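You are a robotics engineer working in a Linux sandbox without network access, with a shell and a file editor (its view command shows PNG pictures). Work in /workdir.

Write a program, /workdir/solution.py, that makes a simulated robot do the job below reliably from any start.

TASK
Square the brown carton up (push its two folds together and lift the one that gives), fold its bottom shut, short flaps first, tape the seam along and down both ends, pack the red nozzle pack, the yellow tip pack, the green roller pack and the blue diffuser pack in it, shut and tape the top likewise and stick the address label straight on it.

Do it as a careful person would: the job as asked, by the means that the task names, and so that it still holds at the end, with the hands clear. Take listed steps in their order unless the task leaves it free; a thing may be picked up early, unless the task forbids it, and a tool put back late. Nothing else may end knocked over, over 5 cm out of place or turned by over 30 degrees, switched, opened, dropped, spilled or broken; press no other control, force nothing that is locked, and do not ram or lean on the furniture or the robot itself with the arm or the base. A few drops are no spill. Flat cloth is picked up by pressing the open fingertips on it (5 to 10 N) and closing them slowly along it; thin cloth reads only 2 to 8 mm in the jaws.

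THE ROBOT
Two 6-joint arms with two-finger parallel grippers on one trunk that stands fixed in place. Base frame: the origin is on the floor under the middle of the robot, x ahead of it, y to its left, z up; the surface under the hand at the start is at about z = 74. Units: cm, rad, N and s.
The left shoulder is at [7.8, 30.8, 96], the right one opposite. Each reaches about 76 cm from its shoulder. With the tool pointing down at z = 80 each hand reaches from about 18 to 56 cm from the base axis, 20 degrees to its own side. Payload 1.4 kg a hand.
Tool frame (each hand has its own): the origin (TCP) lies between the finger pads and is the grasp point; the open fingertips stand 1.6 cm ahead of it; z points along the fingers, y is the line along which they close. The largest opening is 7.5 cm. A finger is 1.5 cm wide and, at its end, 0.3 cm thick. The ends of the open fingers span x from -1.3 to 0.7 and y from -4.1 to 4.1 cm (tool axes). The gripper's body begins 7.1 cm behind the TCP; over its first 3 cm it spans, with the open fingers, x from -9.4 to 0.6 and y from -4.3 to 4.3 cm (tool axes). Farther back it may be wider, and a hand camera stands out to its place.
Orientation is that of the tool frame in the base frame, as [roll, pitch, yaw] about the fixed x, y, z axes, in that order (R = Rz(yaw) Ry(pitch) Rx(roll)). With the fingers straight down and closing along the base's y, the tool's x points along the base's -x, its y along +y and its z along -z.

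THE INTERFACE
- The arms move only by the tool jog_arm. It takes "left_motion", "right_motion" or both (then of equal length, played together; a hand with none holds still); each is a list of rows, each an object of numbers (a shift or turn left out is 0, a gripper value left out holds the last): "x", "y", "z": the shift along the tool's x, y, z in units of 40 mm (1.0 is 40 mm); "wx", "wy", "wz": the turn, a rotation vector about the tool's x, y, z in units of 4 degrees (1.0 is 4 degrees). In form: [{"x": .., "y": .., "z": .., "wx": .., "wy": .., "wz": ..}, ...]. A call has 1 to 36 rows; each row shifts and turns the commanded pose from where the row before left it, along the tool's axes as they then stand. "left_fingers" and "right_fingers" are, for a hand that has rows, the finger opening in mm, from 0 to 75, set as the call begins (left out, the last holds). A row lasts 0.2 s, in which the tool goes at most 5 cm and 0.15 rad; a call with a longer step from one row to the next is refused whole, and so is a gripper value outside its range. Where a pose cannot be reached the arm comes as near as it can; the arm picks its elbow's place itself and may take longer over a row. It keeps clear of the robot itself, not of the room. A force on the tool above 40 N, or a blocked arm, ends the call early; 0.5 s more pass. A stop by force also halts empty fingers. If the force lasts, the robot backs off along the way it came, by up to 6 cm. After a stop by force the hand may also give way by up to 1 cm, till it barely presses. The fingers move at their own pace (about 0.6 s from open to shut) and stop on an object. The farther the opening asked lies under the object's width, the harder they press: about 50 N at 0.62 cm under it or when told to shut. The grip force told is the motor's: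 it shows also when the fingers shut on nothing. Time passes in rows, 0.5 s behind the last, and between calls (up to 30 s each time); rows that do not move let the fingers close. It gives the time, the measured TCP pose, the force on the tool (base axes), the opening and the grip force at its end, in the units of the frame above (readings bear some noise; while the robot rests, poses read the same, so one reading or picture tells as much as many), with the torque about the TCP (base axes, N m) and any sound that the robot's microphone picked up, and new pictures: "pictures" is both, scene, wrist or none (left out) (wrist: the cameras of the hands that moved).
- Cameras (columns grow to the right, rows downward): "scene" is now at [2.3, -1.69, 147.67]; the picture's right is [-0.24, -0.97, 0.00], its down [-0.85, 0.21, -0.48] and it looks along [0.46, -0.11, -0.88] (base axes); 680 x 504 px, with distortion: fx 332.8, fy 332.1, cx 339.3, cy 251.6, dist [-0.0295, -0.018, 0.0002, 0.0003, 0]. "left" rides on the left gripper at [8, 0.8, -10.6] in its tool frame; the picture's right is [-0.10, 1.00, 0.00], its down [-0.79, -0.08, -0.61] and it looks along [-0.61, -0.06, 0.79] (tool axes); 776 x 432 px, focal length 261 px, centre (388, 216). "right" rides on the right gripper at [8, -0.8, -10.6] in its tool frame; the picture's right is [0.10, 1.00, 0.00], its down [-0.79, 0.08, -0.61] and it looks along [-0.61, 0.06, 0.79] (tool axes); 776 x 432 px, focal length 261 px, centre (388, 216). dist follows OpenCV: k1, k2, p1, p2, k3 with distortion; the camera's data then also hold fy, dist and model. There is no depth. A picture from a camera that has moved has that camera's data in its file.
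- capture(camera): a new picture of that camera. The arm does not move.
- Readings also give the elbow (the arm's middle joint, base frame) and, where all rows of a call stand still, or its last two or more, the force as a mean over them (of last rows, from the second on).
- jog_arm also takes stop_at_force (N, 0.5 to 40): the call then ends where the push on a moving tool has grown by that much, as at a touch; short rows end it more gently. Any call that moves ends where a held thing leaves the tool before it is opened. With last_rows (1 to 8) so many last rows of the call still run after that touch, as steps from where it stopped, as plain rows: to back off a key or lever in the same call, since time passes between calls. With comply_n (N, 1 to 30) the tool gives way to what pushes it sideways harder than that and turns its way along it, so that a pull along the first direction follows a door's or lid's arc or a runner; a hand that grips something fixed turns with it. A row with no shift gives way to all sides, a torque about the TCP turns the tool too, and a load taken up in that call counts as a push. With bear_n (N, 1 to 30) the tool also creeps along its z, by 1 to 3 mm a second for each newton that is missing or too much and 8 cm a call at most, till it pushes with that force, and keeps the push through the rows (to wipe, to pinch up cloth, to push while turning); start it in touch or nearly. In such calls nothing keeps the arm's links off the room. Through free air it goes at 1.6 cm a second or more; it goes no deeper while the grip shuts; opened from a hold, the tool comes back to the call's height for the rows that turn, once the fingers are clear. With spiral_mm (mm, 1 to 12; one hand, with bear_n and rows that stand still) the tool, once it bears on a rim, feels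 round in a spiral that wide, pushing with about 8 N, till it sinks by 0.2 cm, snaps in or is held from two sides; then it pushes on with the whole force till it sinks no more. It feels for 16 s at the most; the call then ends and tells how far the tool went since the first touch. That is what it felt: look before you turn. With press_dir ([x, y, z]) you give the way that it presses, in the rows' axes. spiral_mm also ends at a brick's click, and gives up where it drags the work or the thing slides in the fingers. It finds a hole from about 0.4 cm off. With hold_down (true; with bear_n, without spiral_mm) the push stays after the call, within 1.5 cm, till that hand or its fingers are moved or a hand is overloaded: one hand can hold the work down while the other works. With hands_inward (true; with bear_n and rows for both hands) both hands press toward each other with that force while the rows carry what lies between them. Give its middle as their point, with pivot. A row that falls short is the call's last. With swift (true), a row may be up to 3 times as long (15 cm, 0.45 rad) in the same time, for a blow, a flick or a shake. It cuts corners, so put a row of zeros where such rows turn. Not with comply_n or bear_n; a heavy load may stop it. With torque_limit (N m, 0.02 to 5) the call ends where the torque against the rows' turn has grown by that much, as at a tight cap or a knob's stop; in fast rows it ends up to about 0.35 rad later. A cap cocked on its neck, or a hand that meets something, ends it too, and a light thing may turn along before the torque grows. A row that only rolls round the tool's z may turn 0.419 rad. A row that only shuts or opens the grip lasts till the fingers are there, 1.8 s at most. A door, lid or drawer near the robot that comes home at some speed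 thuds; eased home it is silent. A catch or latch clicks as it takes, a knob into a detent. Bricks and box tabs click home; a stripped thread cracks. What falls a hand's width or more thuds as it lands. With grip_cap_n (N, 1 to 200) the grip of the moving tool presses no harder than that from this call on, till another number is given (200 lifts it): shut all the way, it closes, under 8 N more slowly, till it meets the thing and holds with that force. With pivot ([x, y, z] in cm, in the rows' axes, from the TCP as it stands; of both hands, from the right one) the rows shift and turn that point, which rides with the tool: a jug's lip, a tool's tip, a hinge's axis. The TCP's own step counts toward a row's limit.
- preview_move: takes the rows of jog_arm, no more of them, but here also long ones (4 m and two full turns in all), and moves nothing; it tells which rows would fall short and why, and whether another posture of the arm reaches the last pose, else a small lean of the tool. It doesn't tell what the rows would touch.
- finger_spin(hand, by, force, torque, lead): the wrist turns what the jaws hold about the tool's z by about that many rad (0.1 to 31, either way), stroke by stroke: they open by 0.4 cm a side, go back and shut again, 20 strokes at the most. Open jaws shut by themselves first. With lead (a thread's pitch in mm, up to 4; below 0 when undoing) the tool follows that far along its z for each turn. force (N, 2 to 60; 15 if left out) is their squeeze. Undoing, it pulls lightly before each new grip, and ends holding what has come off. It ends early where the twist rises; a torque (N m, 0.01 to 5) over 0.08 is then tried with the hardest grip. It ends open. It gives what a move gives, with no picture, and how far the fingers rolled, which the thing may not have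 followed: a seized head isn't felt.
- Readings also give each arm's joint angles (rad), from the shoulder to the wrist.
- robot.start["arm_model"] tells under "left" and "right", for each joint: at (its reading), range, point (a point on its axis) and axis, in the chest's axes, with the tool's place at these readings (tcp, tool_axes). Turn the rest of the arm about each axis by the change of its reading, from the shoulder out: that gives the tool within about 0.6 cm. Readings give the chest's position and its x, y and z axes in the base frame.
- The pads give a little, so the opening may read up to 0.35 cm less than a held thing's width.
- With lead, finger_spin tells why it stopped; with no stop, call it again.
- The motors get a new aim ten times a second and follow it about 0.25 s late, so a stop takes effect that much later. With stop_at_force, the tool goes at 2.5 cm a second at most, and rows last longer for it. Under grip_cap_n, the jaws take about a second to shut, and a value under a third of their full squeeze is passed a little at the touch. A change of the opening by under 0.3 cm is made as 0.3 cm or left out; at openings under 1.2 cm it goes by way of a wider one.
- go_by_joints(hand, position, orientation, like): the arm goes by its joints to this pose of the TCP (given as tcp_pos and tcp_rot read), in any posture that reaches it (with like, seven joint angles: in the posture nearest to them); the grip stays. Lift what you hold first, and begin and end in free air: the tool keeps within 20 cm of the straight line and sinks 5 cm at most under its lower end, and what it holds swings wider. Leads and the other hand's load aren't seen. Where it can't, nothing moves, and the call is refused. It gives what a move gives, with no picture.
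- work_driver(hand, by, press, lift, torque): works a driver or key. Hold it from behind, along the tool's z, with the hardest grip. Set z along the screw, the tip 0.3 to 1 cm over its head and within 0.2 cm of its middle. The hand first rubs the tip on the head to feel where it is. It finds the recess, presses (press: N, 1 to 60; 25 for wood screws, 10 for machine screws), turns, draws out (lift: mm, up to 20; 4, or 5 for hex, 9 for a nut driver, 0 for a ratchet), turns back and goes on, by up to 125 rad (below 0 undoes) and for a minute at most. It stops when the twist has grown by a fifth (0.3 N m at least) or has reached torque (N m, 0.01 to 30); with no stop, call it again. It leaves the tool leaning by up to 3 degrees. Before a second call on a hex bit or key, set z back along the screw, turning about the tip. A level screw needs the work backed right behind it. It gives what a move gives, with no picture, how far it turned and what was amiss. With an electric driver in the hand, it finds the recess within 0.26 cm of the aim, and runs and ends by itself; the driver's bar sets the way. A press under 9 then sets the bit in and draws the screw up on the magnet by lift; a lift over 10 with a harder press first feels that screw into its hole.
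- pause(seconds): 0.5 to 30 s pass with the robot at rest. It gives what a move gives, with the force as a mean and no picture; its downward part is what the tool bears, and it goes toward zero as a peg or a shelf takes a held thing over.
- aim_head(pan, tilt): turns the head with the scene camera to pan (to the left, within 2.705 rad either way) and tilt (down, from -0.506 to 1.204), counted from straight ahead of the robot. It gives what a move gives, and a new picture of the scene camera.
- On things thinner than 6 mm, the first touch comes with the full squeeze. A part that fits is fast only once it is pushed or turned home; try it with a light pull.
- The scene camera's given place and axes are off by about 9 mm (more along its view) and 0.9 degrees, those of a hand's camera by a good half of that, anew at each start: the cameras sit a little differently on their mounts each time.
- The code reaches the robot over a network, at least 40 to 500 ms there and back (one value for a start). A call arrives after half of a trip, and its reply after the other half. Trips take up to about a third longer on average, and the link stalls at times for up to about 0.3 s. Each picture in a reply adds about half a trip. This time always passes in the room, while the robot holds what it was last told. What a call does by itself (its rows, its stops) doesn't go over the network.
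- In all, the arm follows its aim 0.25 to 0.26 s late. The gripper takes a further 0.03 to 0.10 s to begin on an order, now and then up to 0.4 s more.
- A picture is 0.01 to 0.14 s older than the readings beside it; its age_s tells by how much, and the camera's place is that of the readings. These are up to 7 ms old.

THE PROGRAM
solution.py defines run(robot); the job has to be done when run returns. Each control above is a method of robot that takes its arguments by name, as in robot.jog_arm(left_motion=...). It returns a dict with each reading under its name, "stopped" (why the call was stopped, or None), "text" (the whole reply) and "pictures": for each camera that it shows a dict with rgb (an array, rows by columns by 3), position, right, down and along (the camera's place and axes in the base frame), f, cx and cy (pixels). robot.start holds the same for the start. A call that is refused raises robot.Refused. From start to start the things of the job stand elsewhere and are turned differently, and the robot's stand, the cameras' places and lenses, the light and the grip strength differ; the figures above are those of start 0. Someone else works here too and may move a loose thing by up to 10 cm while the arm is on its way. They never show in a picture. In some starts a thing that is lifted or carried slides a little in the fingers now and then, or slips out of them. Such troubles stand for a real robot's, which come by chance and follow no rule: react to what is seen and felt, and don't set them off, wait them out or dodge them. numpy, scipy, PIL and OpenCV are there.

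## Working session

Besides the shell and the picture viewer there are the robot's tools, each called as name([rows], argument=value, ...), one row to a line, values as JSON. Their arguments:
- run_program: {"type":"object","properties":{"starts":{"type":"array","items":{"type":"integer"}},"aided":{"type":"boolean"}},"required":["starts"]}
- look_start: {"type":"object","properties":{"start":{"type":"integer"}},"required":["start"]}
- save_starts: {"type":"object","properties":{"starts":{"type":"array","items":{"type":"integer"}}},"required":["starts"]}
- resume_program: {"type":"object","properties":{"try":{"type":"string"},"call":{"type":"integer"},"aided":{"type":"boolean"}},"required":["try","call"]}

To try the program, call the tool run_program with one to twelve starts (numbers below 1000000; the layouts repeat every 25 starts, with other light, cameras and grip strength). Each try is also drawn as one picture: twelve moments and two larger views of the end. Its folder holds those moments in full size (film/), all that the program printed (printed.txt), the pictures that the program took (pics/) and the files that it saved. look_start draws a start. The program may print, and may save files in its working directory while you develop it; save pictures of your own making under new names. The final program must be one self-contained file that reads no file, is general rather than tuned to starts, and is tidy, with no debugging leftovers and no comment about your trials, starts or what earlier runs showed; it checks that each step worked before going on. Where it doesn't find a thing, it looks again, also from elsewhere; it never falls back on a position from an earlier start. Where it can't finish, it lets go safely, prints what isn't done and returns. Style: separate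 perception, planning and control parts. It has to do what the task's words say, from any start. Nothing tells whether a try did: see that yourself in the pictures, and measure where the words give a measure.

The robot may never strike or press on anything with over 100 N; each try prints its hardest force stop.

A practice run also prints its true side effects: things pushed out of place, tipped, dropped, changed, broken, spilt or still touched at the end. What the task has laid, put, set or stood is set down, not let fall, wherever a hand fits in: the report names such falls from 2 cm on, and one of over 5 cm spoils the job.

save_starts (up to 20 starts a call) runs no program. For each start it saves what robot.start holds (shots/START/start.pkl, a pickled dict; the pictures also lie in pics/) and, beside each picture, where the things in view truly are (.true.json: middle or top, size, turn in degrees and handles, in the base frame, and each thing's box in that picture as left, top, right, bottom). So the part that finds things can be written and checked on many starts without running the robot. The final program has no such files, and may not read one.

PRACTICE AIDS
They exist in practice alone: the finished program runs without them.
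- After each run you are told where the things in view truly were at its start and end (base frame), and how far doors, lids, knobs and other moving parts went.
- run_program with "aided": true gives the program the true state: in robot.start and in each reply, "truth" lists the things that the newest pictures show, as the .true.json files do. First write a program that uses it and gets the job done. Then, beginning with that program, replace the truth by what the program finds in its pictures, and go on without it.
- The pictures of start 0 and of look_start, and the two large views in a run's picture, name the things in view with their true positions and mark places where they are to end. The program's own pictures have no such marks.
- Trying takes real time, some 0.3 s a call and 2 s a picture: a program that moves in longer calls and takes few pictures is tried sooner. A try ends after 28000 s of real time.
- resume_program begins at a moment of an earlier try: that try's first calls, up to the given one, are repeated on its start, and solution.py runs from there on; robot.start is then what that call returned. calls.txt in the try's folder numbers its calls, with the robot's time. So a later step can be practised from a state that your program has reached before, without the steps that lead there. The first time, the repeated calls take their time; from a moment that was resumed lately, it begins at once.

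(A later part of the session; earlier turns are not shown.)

```bash
cd /workdir; cut -c1-165 runs/064_start5/printed.txt | sed -n 4,7p; grep -A5 "^hold" runs/064_start5/printed.txt | cut -c1-165
```

```text
8 sq [36.3, -6.8, 86.6] 86.6 86.6 18.0 90 th 91.3 bB=53 fB=53 lB=89 rB=90 [40.   6.1 87.8] [ 2.6 -6.3 -2.1] [ 47.2 -14.8  87.2] [-1.1  6.7 -0.3]
10 sq [38.4, -10.7, 86.6] 86.6 86.6 35.0 90 th 92.0 bB=53 fB=53 lB=89 rB=90 [37.8  2.7 87.8] [ 3.1 -5.  -1.3] [ 51.1 -15.1  87.3] [-3.5  6.2 -0.3]
12 sq [41.0, -14.3, 86.6] 86.6 86.6 53.0 90 th 92.0 bB=53 fB=53 lB=89 rB=90 [36.  -1.7 87.9] [ 4.4 -3.5 -1.6] [ 54.2 -14.5  87.3] [-5.4  4.9 -0.8]
14 shifted [40.9, -14.3, 86.6] 86.6 86.6 54.0 90 th 91.7 bB=53 fB=53 lB=89 rB=90 [32.6  0.  87. ] [-0.7  0.4  0.8] [ 57.  -15.9  87.1] [-0.8  0.   0.2]
hold (np.float64(3.4), 0.12, 3, -5, 50, -85)
#59 NOT WHOLE stopped in row 23 (left hand): the arm was blocked (hand on something outside); the commanded pose is now the measured one []
61 9.5 19.1 (0, -7) true [-0.4  7.9 19.1] off [ 0.5 -1.4  1.4] lam 61 roll 1 yaw -1 box [45.7 -8.4] -36.0 90 bB=90 fB=90 F [-1.8  3.1 -4.6]  
64 10.5 19.1 (0, -7) true [-0.3  8.6 19.1] off [ 0.6 -1.4  1.3] lam 62 roll 1 yaw -1 box [45.7 -8.4] -36.0 90 bB=90 fB=90 F [-1.2  3.  -4.9]  
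66 11.0 19.1 (0, -7) true [-0.2  9.  19. ] off [ 0.7 -1.5  1.3] lam 62 roll 1 yaw -1 box [45.7 -8.4] -36.0 90 bB=90 fB=90 F [-2.2  4.1 -4.1]  
68 11.5 19.1 (0, -7) true [-0.3  9.6 19.1] off [ 0.6 -1.4  1.4] lam 62 roll 1 yaw -1 box [45.7 -8.4] -36.0 90 bB=90 fB=90 F [-2.5  4.2 -4.2]  
```

```bash
cd /workdir && ls && ls dev src && ls runs | tail -5 && wc -l src/*.py dev/*.py && cat runs/064_start5/printed.txt | tail -80
```

```text
aims.py
dev
dry.py
mk.sh
pics
runs
sc.py
shots
solution.py
src
stack.py
start0
tools_mont.py
v
dev:
cam.py
ctl0.py
e1.py
e10.py
e11.py
e12.py
e13.py
e14.py
e15.py
e16.py
e17.py
e18.py
e19.py
e2.py
e20.py
e21.py
e22.py
e23.py
e24.py
e3.py
e4.py
e5.py
e6.py
e7.py
e8.py
e9.py
force.py
kin.py
last.py
list.py
off.py
p5.py
reach1.py
reach2.py
reach3.py
reach4.py
reach5.py
rig.py
s_clamp.py
s_fold.py
s_pinch.py
s_roll.py
s_tape.py
survey.py
t1.py
top.py

src:
a_geometry.py
c_planning.py
d_control.py
060_start5
061_start5
062_start5
063_start5
064_start5
  180 src/a_geometry.py
  101 src/c_planning.py
   99 src/d_control.py
   30 dev/cam.py
  263 dev/ctl0.py
   26 dev/e1.py
   39 dev/e10.py
   31 dev/e11.py
    5 dev/e12.py
   33 dev/e13.py
    5 dev/e14.py
   21 dev/e15.py
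    4 dev/e16.py
   12 dev/e17.py
   24 dev/e18.py
   31 dev/e19.py
   18 dev/e2.py
   26 dev/e20.py
   20 dev/e21.py
    9 dev/e22.py
   14 dev/e23.py
   16 dev/e24.py
   28 dev/e3.py
   33 dev/e4.py
   19 dev/e5.py
    7 dev/e6.py
   15 dev/e7.py
   30 dev/e8.py
    2 dev/e9.py
   15 dev/force.py
   60 dev/kin.py
    8 dev/last.py
   10 dev/list.py
   36 dev/off.py
   15 dev/p5.py
   22 dev/reach1.py
   15 dev/reach2.py
   13 dev/reach3.py
   17 dev/reach4.py
   27 dev/reach5.py
   67 dev/rig.py
   54 dev/s_clamp.py
  149 dev/s_fold.py
   45 dev/s_pinch.py
   58 dev/s_roll.py
   64 dev/s_tape.py
   14 dev/survey.py
    6 dev/t1.py
   13 dev/top.py
 1849 total
  #2  ([34.7, -2.4, 86.6], -88.0, 90) bB=53 bT=2 fB=53 lB=89 th=88 rB=90
left (0.2, 0.24, 4.0, Hold(pitch=30, lean=40))
right (0.10899999999999999, 0.12, 2.3, Hold(pitch=70, lean=30))
8 sq [36.3, -6.8, 86.6] 86.6 86.6 18.0 90 th 91.3 bB=53 fB=53 lB=89 rB=90 [40.   6.1 87.8] [ 2.6 -6.3 -2.1] [ 47.2 -14.8  87.2] [-1.1  6.7 -0.3]
10 sq [38.4, -10.7, 86.6] 86.6 86.6 35.0 90 th 92.0 bB=53 fB=53 lB=89 rB=90 [37.8  2.7 87.8] [ 3.1 -5.  -1.3] [ 51.1 -15.1  87.3] [-3.5  6.2 -0.3]
12 sq [41.0, -14.3, 86.6] 86.6 86.6 53.0 90 th 92.0 bB=53 fB=53 lB=89 rB=90 [36.  -1.7 87.9] [ 4.4 -3.5 -1.6] [ 54.2 -14.5  87.3] [-5.4  4.9 -0.8]
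14 shifted [40.9, -14.3, 86.6] 86.6 86.6 54.0 90 th 91.7 bB=53 fB=53 lB=89 rB=90 [32.6  0.  87. ] [-0.7  0.4  0.8] [ 57.  -15.9  87.1] [-0.8  0.   0.2]
18 hold 3 [40.9, -14.3, 86.6] 86.6 86.6 54.0 90 th 91.6 bB=68 fB=66 lB=89 rB=90 [42.8 -5.8 94.4] [ 1.  -1.  -6.8] [ 57.1 -15.9  87.1] [-0.8  0.1  0.2]
20 hold 1.5 [40.9, -14.3, 86.6] 86.6 86.6 54.0 90 th 91.6 bB=90 fB=87 lB=90 rB=90 [42.4 -5.8 92.5] [  1.3  -0.9 -14.6] [ 57.1 -15.9  87.1] [-0.7  0.2  0.2]
22 hold 0.3 [41.0, -14.2, 86.6] 86.6 86.6 54.0 90 th 91.6 bB=90 fB=89 lB=90 rB=90 [42.2 -5.6 91.7] [  2.2  -2.  -22.8] [ 57.1 -15.9  87.1] [-0.7  0.2  0.2]
24 narrow [40.8, -14.5, 86.6] 86.6 86.6 54.0 90 th 91.6 bB=90 fB=90 lB=90 rB=90 [42.5 -5.3 91.9] [  2.2  -2.6 -23.2] [ 57.1 -15.9  87.1] [-0.7  0.2  0.2]
gun [56.8, -42.5, 76.9] 15.0 turn 22
#28 r [ 51.9 -46.2  76.2] e [ 0.3 -0.7  0.4] [-1. -1. -1.] F [ 0.8 -0.2  1.5] g 2.18 
{'name': 'red tape gun', 'centre': [53.5, -40.2, 84.0], 'size': [30.7, 12.5, 5.8], 'yaw': 41.0, 'tilt': 5, 'foot_top_z': [79.7, 88.2], 'handles': [[47.5, -47.6, 84.6]]}
33 ready true [  0.4 -17.4  12.7] off [ 0.3 -1.4 -0.9] lam -6 roll -2 yaw 0 box [45.6 -8.5] -36.0 90 bB=90 fB=90 F [ 1.2 -0.1 -1.4]  
37 -14.0 12.4 (0, 0) true [  0.  -14.3  12.7] off [ 0.4 -1.5 -0.9] lam -6 roll -1 yaw 0 box [45.6 -8.5] -36.0 90 bB=90 fB=90 F [ 1.7 -0.  -0.4]  
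39 -12.6 12.4 (5, 0) true [ -0.3 -12.1  12.7] off [ 0.2 -1.9 -1. ] lam -7 roll -1 yaw 1 box [45.6 -8.5] -36.0 90 bB=90 fB=90 F [ 0.6  4.3 -0.8]  
41 -12.6 17.4 (4, 0) true [  0.2 -11.7  18.1] off [ 0.4 -1.7 -0.8] lam -7 roll -1 yaw 0 box [45.6 -8.5] -36.0 90 bB=90 fB=90 F [ 0.3  3.4 -0.9]  
43 -12.6 17.9 (3.5, 0) true [  0.1 -10.4  19.1] off [ 0.4 -1.2 -0.7] lam -9 roll -1 yaw 2 box [45.6 -8.5] -36.0 90 bB=90 fB=90 F [ 0.6  2.4 -1.7]  
45 -10.0 19.1 (0, -5) true [-0.5 -9.3 19.1] off [ 0.7 -1.2 -0.7] lam -8 roll -0 yaw -0 box [45.6 -8.5] -36.0 90 bB=90 fB=90 F [ 2.5 -0.3 -5.3]  
47 -7.0 19.1 (0, -6) true [-0.3 -8.3 19.1] off [ 0.5 -1.5 -0.5] lam -0 roll -1 yaw -1 box [45.6 -8.5] -36.0 90 bB=90 fB=90 F [ 1.   0.4 -5.5]  
49 -4.0 19.1 (0, -6) true [-0.2 -5.1 19. ] off [ 0.4 -1.6 -0.4] lam 5 roll -0 yaw -1 box [45.6 -8.4] -36.0 90 bB=90 fB=90 F [ 0.6  0.5 -5.3]  
53 0.0 19.1 (0, -6) true [-0.7 -0.1 19.1] off [ 0.3 -1.6 -0. ] lam 19 roll 1 yaw -1 box [45.7 -8.4] -36.0 90 bB=90 fB=90 F [-0.6  0.2 -4.5]  
55 4.0 19.1 (0, -6) true [-0.4  3.7 19.1] off [ 0.5 -1.7  0.6] lam 39 roll 1 yaw -0 box [45.7 -8.4] -36.0 90 bB=90 fB=90 F [-1.2  0.7 -3.7]  
57 7.5 19.1 (0, -6) true [ 0.   7.4 19. ] off [ 0.4 -1.4  1.2] lam 59 roll 1 yaw -1 box [45.7 -8.4] -36.0 90 bB=90 fB=90 F [-0.5  0.7 -4.1]  
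hold (np.float64(3.4), 0.12, 3, -5, 50, -85)
#59 NOT WHOLE stopped in row 23 (left hand): the arm was blocked (hand on something outside); the commanded pose is now the measured one []
61 9.5 19.1 (0, -7) true [-0.4  7.9 19.1] off [ 0.5 -1.4  1.4] lam 61 roll 1 yaw -1 box [45.7 -8.4] -36.0 90 bB=90 fB=90 F [-1.8  3.1 -4.6]  
64 10.5 19.1 (0, -7) true [-0.3  8.6 19.1] off [ 0.6 -1.4  1.3] lam 62 roll 1 yaw -1 box [45.7 -8.4] -36.0 90 bB=90 fB=90 F [-1.2  3.  -4.9]  
66 11.0 19.1 (0, -7) true [-0.2  9.  19. ] off [ 0.7 -1.5  1.3] lam 62 roll 1 yaw -1 box [45.7 -8.4] -36.0 90 bB=90 fB=90 F [-2.2  4.1 -4.1]  
68 11.5 19.1 (0, -7) true [-0.3  9.6 19.1] off [ 0.6 -1.4  1.4] lam 62 roll 1 yaw -1 box [45.7 -8.4] -36.0 90 bB=90 fB=90 F [-2.5  4.2 -4.2]  
70 12.0 19.1 (0, -7) true [-0.3  9.8 19.2] off [ 0.5 -1.6  1.5] lam 63 roll 1 yaw -1 box [45.7 -8.4] -36.0 90 bB=90 fB=90 F [-1.9  3.5 -5. ]  
72 12.5 19.1 (0, -7) true [-0.4 10.5 19.1] off [ 0.4 -1.5  1.4] lam 63 roll 1 yaw -1 box [45.7 -8.4] -36.0 90 bB=90 fB=90 F [-1.7  3.4 -5.2]  
74 13.0 19.1 (0, -7) true [-0.3 11.  19.1] off [ 0.6 -1.4  1.3] lam 63 roll 2 yaw -1 box [45.7 -8.4] -36.0 90 bB=90 fB=90 F [-1.7  3.6 -4.8]  
76 13.5 19.1 (0, -7) true [-0.3 11.4 19.1] off [ 0.6 -1.5  1.3] lam 63 roll 2 yaw -1 box [45.7 -8.4] -36.0 90 bB=90 fB=90 F [-1.8  3.5 -5. ]  
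78 14.0 19.1 (0, -7) true [-0.  14.4 15.5] off [ 0.6 -1.2  0.8] lam 57 roll 2 yaw -0 box [45.7 -8.4] -36.0 90 bB=90 fB=90 F [-0.9  1.  -1.7]  
80 12.6 15.5 (-5, 0) true [-1.1  8.3 18.5] off [ 0.6 -0.9  1.2] lam 67 roll 1 yaw -4 box [ 48.9 -11. ] -32.0 90 bB=90 fB=90 F [-1.8  1.9 -0.5]  
83 12.6 14.9 (-5, 0) true [-0.9  8.1 18.3] off [ 0.6 -0.9  1.3] lam 67 roll 0 yaw -4 box [ 49.1 -11.1] -32.0 90 bB=90 fB=90 F [-1.2  0.6 -2. ]  
85 12.6 11.9 (-5, 0) true [-1.1  7.5 14.3] off [ 0.5 -1.   1.2] lam 68 roll 2 yaw -4 box [ 50.3 -11.7] -32.0 90 bB=90 fB=90 F [-2.6  3.5  0.2]  
88 12.6 10.9 (-4, 0) true [-0.4  7.5 12.2] off [ 0.6 -1.2  0.8] lam 57 roll 1 yaw -4 box [ 50.3 -11.7] -32.0 90 bB=90 fB=90 F [-2.5  3.5  1.3]  
90 12.6 10.9 (-3, 0) true [ 0.1  8.2 11.9] off [ 0.5 -1.3  0.6] lam 45 roll 0 yaw -3 box [ 50.3 -11.7] -32.0 90 bB=90 fB=90 F [-1.4  2.1  1. ]  
93 13.0 10.9 (-3, 0) true [ 1.   8.3 11.9] off [ 0.5 -1.4  0.3] lam 36 roll -1 yaw -3 box [ 50.3 -11.7] -32.0 90 bB=90 fB=90 F [-0.9  1.7  0.9]  
96 17.0 10.9 (0, 0) true [ 1.7 15.5 11.4] off [ 0.4 -1.7  0.1] lam 32 roll -1 yaw -0 box [ 50.3 -11.7] -32.0 90 bB=90 fB=90 F [ 0.5  0.7 -0.8]  
#98 NOT WHOLE None ['right hand out of reach, approached as far as the arm can: row 3 (row 3: the arm would meet the other arm; short by 0.7 cm and 0.0 rad)']
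99 19.0 20.9 (0, 0) true [-0.7 15.1 12.6] off [ 0.4 -1.7 -0. ] lam 33 roll 4 yaw -1 box [ 50.3 -11.7] -32.0 90 bB=90 fB=90 F [ 0.1 -0.6 -5.3]  
```

```bash
cd /workdir && cat src/a_geometry.py src/c_planning.py src/d_control.py
```

```text
import math
from collections import namedtuple

import cv2
import numpy as np
from scipy import optimize
from scipy.spatial.transform import Rotation

# =====================================================================================================================
# Geometry: frames, the arms' kinematics and the sizes of the things. Lengths are in cm, angles in degrees unless said.
# =====================================================================================================================

AHEAD, LEFT, UP = np.eye(3)
TABLE = 74.0
SIDES = ("left", "right")
INWARD = {"left": -1.0, "right": 1.0}

Pose = namedtuple("Pose", "p R")
Block = namedtuple("Block", "centre R half")


def vec(*values):
    return np.array(values, float)


def norm(v):
    return float(np.linalg.norm(v))


def unit(v):
    return np.asarray(v, float) / norm(v)


def sin(angle):
    return math.sin(math.radians(angle))


def cos(angle):
    return math.cos(math.radians(angle))


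def wrap(angle, period=360.0):
    return (angle + period / 2) % period - period / 2


def rot_x(angle):
    c, s = cos(angle), sin(angle)
    return np.array([[1, 0, 0], [0, c, -s], [0, s, c]])


def rot_y(angle):
    c, s = cos(angle), sin(angle)
    return np.array([[c, 0, s], [0, 1, 0], [-s, 0, c]])


def rot_z(angle):
    c, s = cos(angle), sin(angle)
    return np.array([[c, -s, 0], [s, c, 0], [0, 0, 1]])


def turn_of(R):
    """The rotation vector (rad) of a rotation matrix."""
    return cv2.Rodrigues(np.asarray(R, float))[0].ravel()


def turned_by(w):
    """The rotation matrix of a rotation vector (rad)."""
    return cv2.Rodrigues(np.asarray(w, float))[0]


def angle_between(Ra, Rb):
    return math.degrees(math.acos(np.clip((np.trace(Ra.T @ Rb) - 1) / 2, -1, 1)))


def pointing(pitch, yaw=0.0, roll=0.0):
    """Tool axes with the fingers down, then leaning forward by pitch and to the left by roll, then turned by yaw."""
    return rot_z(yaw) @ rot_x(roll) @ rot_y(-pitch) @ np.diag([-1.0, 1.0, -1.0])


def tool_axes(z, x):
    """Tool axes with the fingers along z and the camera's side towards x."""
    z = unit(z)
    x = unit(x - z * np.dot(x, z))
    return np.column_stack([x, np.cross(z, x), z])


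TIP = vec(0.0, 0.0, 1.6)


def placing(point, R, offset=TIP):
    """The tool pose that puts a point of the hand (offset, in tool axes) on a point of the room."""
    return Pose(point - R @ offset, R)


def shifted(pose, shift):
    return Pose(pose.p + shift, pose.R)


def between(a, b, t):
    return Pose(a.p + (b.p - a.p) * t, a.R @ turned_by(turn_of(a.R.T @ b.R) * t))


# An arm's links, its joints' limits (rad) and their stiffness (N m / rad).
SHOULDER = {side: vec(6.01, -30.0 * INWARD[side], 96.02) for side in SIDES}
SHOULDER_OUT, UPPER_ARM, FOREARM, FOREARM_BEND, WRIST_LINK, HAND_LINK, HAND_CRANK = 2.0, 26.4, 25.225, 0.24, 7.39, 16.64, 4.4
JOINT_LOW = vec(-2.583, -1.536, 0.035, -1.536, 0.035, -2.059)
JOINT_HIGH = vec(3.019, 2.059, 3.054, 1.536, 3.107, 2.059)
JOINT_STIFFNESS = vec(80, 80, 80, 10, 10, 10)
CAMERA_HEAD = vec(8.3, 0.8, -11.2)
STAND_FRONT, STAND_TOP = 16.0, 85.5


def solve_joints(side, pose):
    """The joint angles for a tool pose, and by how much (rad) the tightest joint stays within its limits."""
    m = INWARD[side]
    wrist = pose.p - HAND_LINK * pose.R[:, 2] - HAND_CRANK * pose.R[:, 0] - SHOULDER[side]
    pan = math.atan2(wrist[1], wrist[0])
    local = rot_z(-math.degrees(pan)) @ pose.R
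    bend = math.asin(min(1.0, max(-1.0, -local[1, 2])))
    pitch = (math.atan2(local[0, 2], local[2, 2]) + 1.0) % (2 * math.pi) - 1.0
    roll = math.atan2(local[1, 0], local[1, 1])
    out = math.hypot(wrist[0], wrist[1]) - SHOULDER_OUT - WRIST_LINK * math.sin(pitch)
    high = wrist[2] - WRIST_LINK * math.cos(pitch)
    span = math.hypot(out, high)
    elbow = math.acos(min(1.0, max(-1.0, (span ** 2 - UPPER_ARM ** 2 - FOREARM ** 2) / (2 * UPPER_ARM * FOREARM))))
    lift = math.atan2(out, high) - math.atan2(FOREARM * math.sin(elbow), UPPER_ARM + FOREARM * math.cos(elbow))
    q = vec(m * pan, lift, elbow + FOREARM_BEND, pitch - lift - elbow - FOREARM_BEND, math.pi / 2 + m * bend, m * roll)
    return q, min((q - JOINT_LOW).min(), (JOINT_HIGH - q).min(), (UPPER_ARM + FOREARM - span) / 12.0)


def arm_chain(side, q):
    """For joint angles: the places and axes of the six joints, and the tool pose."""
    m = INWARD[side]
    plane = rot_z(math.degrees(m * q[0]))
    pitch = q[1] + q[2] + q[3]
    places = [SHOULDER[side], SHOULDER[side] + SHOULDER_OUT * plane[:, 0]]
    for length, angle in ((UPPER_ARM, q[1]), (FOREARM, q[1] + q[2] - FOREARM_BEND), (WRIST_LINK, pitch)):
        places.append(places[-1] + length * (math.sin(angle) * plane[:, 0] + math.cos(angle) * UP))
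    wrist = plane @ rot_y(math.degrees(pitch))
    R = wrist @ rot_x(math.degrees(m * (q[4] - math.pi / 2))) @ rot_z(math.degrees(m * q[5]))
    axes = [m * UP, plane[:, 1], plane[:, 1], plane[:, 1], m * wrist[:, 0], m * R[:, 2]]
    tool = Pose(places[4] + HAND_LINK * R[:, 2] + HAND_CRANK * R[:, 0], R)
    return np.array(places + [places[4]]), np.array(axes), tool


def reach_margin(side, *poses):
    """How well the arm reaches all these poses, with its camera clear of the stand and the table; below zero it cannot."""
    least = np.inf
    for pose in poses:
        x, _, z = pose.p + pose.R @ (CAMERA_HEAD * vec(1, -INWARD[side], 1))
        room = min(math.hypot(max(x - STAND_FRONT, 0), max(z - STAND_TOP, 0)) - 3.0, z - TABLE - 3.5)
        least = min(least, solve_joints(side, pose)[1], room / 12.0)
    return least


def within_reach(side, pose):
    """The pose itself, or the one that the arm comes to with its joints held just within their limits."""
    q, margin = solve_joints(side, pose)
    if margin > 0.01:
        return pose
    q[2] = max(q[2], FOREARM_BEND + 0.12)
    return arm_chain(side, np.clip(q, JOINT_LOW + 0.012, JOINT_HIGH - 0.012))[2]


def bearing(side, pose, point, force):
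    """The command under which the soft arm stands at a pose while the hand exerts a force (N) at a point."""
    q = solve_joints(side, pose)[0]
    places, axes, _ = arm_chain(side, q)
    torques = np.einsum("ij,ij->i", np.cross((point - places) / 100.0, force), axes)
    tool, moved = arm_chain(side, q)[2], arm_chain(side, q + torques / JOINT_STIFFNESS)[2]
    return Pose(pose.p + moved.p - tool.p, moved.R @ tool.R.T @ pose.R)


def exerted(side, aim, pose, point):
    """The force (N) that a hand exerts at a point, told by how far its joints have given way; the wrist rubs least."""
    q = solve_joints(side, pose)[0]
    places, axes, _ = arm_chain(side, q)
    weights = vec(1, 1, 1, 8, 8, 8)
    levers = np.cross(axes, (point - places) / 100.0) * weights[:, None]
    return np.linalg.lstsq(levers, (solve_joints(side, aim)[0] - q) * JOINT_STIFFNESS * weights, rcond=None)[0]


# =====================================================================================================================
# Planning: what the hands would hit, and ways and holds that keep clear of it.
# =====================================================================================================================

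def hand_balls(side, opening):
    """Balls (x, y, z, radius in tool axes) that cover the fingers, the gripper's body and the hand camera."""
    balls = []
    for back in np.linspace(0.0, 8.7, 7):
        for x in np.linspace(0.6, -0.7 - back, 2 + int(back / 2)):
            for y in (opening / 2, opening / 2 + min(0.3 + 0.25 * back, 2.2)):
                balls += [(x, y, 1.6 - back, 0.0), (x, -y, 1.6 - back, 0.0)]
    balls += [(x, y, -8.6, 1.5) for x in (-8.0, -5.6, -3.2, -0.8) for y in (-3.0, 0.0, 3.0)]
    balls += [(-HAND_CRANK, 0.0, z, 3.3) for z in (-11.5, -14.0, -16.6)]
    y = -0.8 * INWARD[side]
    return np.array(balls + [(2.0, y, -11.5, 1.0), (4.5, y, -11.5, 1.0), (8.3, y, -11.2, 2.0)])


def arm_balls(side, pose, hand):
    """Balls (x, y, z, radius in the room) that cover a hand at a pose and its arm up to the elbow."""
    places, axes, _ = arm_chain(side, solve_joints(side, pose)[0])
    elbow, wrist, bend = places[2:5]
    links = [np.r_[wrist + (elbow - wrist) * t, 4.0] for t in (0.0, 0.25, 0.5, 0.75, 1.0)]
    links += [np.r_[point - 5.5 * INWARD[side] * axes[4], 3.5] for point in (bend, (bend + wrist) / 2)]
    return np.vstack([np.column_stack([pose.p + hand[:, :3] @ pose.R.T, hand[:, 3]]), links])


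def block(centre, yaw, size):
    return Block(np.asarray(centre, float), rot_z(yaw), np.asarray(size, float) / 2)


def clearance(balls, blocks):
    """The least distance between balls and blocks; below zero they overlap."""
    least = np.inf
    for centre, R, half in blocks:
        beyond = np.abs((balls[:, :3] - centre) @ R) - half
        distance = np.linalg.norm(np.maximum(beyond, 0), axis=1) + np.minimum(beyond.max(axis=1), 0)
        least = min(least, (distance - balls[:, 3]).min())
    return least


def ball_clearance(a, b):
    a, b = a[a[:, 3] > 0], b[::2]
    return (np.linalg.norm(a[:, None, :3] - b[None, :, :3], axis=2) - a[:, None, 3] - b[None, :, 3]).min()


TABLE_BLOCK = block((70.0, 0.0, TABLE - 10.0), 0.0, (110.0, 200.0, 20.0))
ROBOT_BLOCKS = [block((0.0, 0.0, STAND_TOP - 20.0), 0.0, (2 * STAND_FRONT + 1.0, 95.0, 41.0)),
                block((-2.5, 0.0, 120.0), 0.0, (12.0, 12.0, 70.0))]


def joint_line(a, b):
    count = int(np.abs((b - a) * (12, 12, 8, 8, 8, 8)).max()) + 1
    return [a + (b - a) * (k + 1) / count for k in range(count)]


def plan_travel(side, start, goal, hand, blocks, other_arm, keep=3.0):
    """Tool poses from start to goal that keep clear of the blocks and the other arm, or None."""
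    blocks = blocks + [TABLE_BLOCK] + ROBOT_BLOCKS

    def room(pose):
        balls = arm_balls(side, pose, hand)
        return min(clearance(balls, blocks), ball_clearance(balls, other_arm) - 1.0)

    ends = [(pose, room(pose)) for pose in (start, goal)]

    def free(a, b):
        for q in joint_line(a, b):
            pose = arm_chain(side, q)[2]
            need = min([keep] + [at - 0.2 + 0.2 * norm(pose.p - end.p) for end, at in ends])
            if room(pose) < need:
                return False
        return True

    random = np.random.default_rng(0)
    first, last = (np.clip(solve_joints(side, pose)[0], JOINT_LOW, JOINT_HIGH) for pose in (start, goal))
    trees = [[first]], [[last]]
    way = [first, last] if free(first, last) else None
    for attempt in range(600):
        if way:
            break
        grown, facing = trees[attempt % 2], trees[1 - attempt % 2]
        branch = grown[random.integers(len(grown))]
        pose = arm_chain(side, branch[-1])[2]
        step = (5 * UP - 4 * pose.R[:, 2]) * random.uniform(0, 2) + random.normal(0, 4, 3)
        q, margin = solve_joints(side, Pose(pose.p + step, turned_by(random.normal(0, 0.2, 3)) @ pose.R))
        if margin < 0.05 or not free(branch[-1], q):
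            continue
        grown.append(branch + [q])
        nearest = min(facing, key=lambda b: norm(b[-1] - q))
        if free(q, nearest[-1]):
            way = (grown[-1] + nearest[::-1])[::1 - 2 * (attempt % 2)]
    if not way:
        return None
    joints, at = [], 0
    while at < len(way) - 1:
        far = next(k for k in range(len(way) - 1, at, -1) if k == at + 1 or free(way[at], way[k]))
        joints += joint_line(way[at], way[far])
        at = far
    return [arm_chain(side, q)[2] for q in joints[:-1]] + [goal]


# =====================================================================================================================
# Control: moving the soft arms.
# =====================================================================================================================

class Trouble(Exception):
    """A step did not work."""


class Arms:
    """Keeps the commanded pose of both hands and turns tool poses into the robot's rows."""

    def __init__(self, robot):
        self.robot = robot
        self.reply = robot.start
        self.aim = {side: self.pose(side) for side in SIDES}
        self.load = {side: np.zeros((0, 4)) for side in SIDES}

    def pose(self, side):
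        turn = Rotation.from_euler("xyz", self.reply[side + "_tcp_rot"]).as_matrix()
        return Pose(np.array(self.reply[side + "_tcp_pos"], float), turn)

    def point(self, side, offset=TIP):
        p, R = self.pose(side)
        return p + R @ offset

    def opening(self, side):
        return float(self.reply[side + "_finger_gap"])

    def force(self, side):
        return np.array(self.reply[side + "_contact_force"], float)

    def hand(self, side, opening=None):
        return np.vstack([hand_balls(side, self.opening(side) if opening is None else opening), self.load[side]])

    def balls(self, side):
        return arm_balls(side, self.pose(side), self.hand(side))

    def send(self, paths, fingers, options):
        """One call of the robot. Returns whether it ran to its end."""
        call = dict(options)
        for side, path in paths.items():
            rows = []
            for a, b in zip([self.aim[side]] + path, path):
                step = np.r_[a.R.T @ (b.p - a.p), np.degrees(turn_of(a.R.T @ b.R))] / 4.0
                rows.append(dict(zip(("x", "y", "z", "wx", "wy", "wz"), map(float, step))))
            call[side + "_motion"] = rows
            self.aim[side] = path[-1]
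        call.update({side + "_fingers": float(np.clip(10 * value, 0, 75)) for side, value in fingers.items()})
        self.reply = self.robot.jog_arm(**call)
        whole = not self.reply["stopped"] and "out of reach" not in self.reply["text"]
        if not whole:
            self.aim.update({side: self.pose(side) for side in paths})
        return whole

    def move(self, goals, step=3.0, turn=7.0, fingers=None, wait=0, **options):
        """Moves hands in step along straight lines through their goals, at most step cm and turn degrees a row."""
        goals = {side: goal if isinstance(goal, list) else [goal] for side, goal in goals.items()}
        at = {side: self.aim[side] for side in goals}
        paths = {side: [] for side in goals}
        for k in range(max(map(len, goals.values()))):
            to = {side: within_reach(side, goal[min(k, len(goal) - 1)]) for side, goal in goals.items()}
            count = 1 + int(max(max(norm(to[s].p - at[s].p) / step, angle_between(at[s].R, to[s].R) / turn) for s in to))
            for side in to:
                paths[side] += [between(at[side], to[side], (i + 1) / count) for i in range(count)]
            at = to
        paths = {side: path + path[-1:] * wait for side, path in paths.items()}
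        for first in range(0, len(paths[side]), 36):
            if not self.send({side: path[first:first + 36] for side, path in paths.items()}, fingers or {}, options):
                return False
        return True

    def grip(self, side, opening, **options):
        return self.move({side: self.aim[side]}, fingers={side: opening}, wait=3, **options)

    def settle(self, goals, within=0.25, tries=3):
        """Takes out what the hands lag behind their goals in free air."""
        for _ in range(tries):
            again = {}
            for side, goal in goals.items():
                now, aim = self.pose(side), self.aim[side]
                if norm(goal.p - now.p) > within:
                    again[side] = Pose(aim.p + np.clip(goal.p - now.p, -1, 1), between(now, goal, 0.7).R @ now.R.T @ aim.R)
            if not again:
                break
            self.move(again, step=1.0, turn=3.0)

    def travel(self, side, goal, blocks, opening=None, keep=3.0):
        """Brings a hand to a pose by a way that keeps clear of the blocks and the other arm."""
        hand = self.hand(side, max(self.opening(side), opening or 0.0))
        way = plan_travel(side, self.aim[side], goal, hand, blocks, self.balls(SIDES[side == "left"]), keep)
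        if way is None:
            raise Trouble(f"no free way for the {side} hand")
        if not self.move({side: way}, step=4.8, turn=8.2, fingers=None if opening is None else {side: opening}):
            raise Trouble(f"the {side} hand was stopped on its way")

    def pause(self, seconds):
        self.reply = self.robot.pause(seconds=seconds)
```

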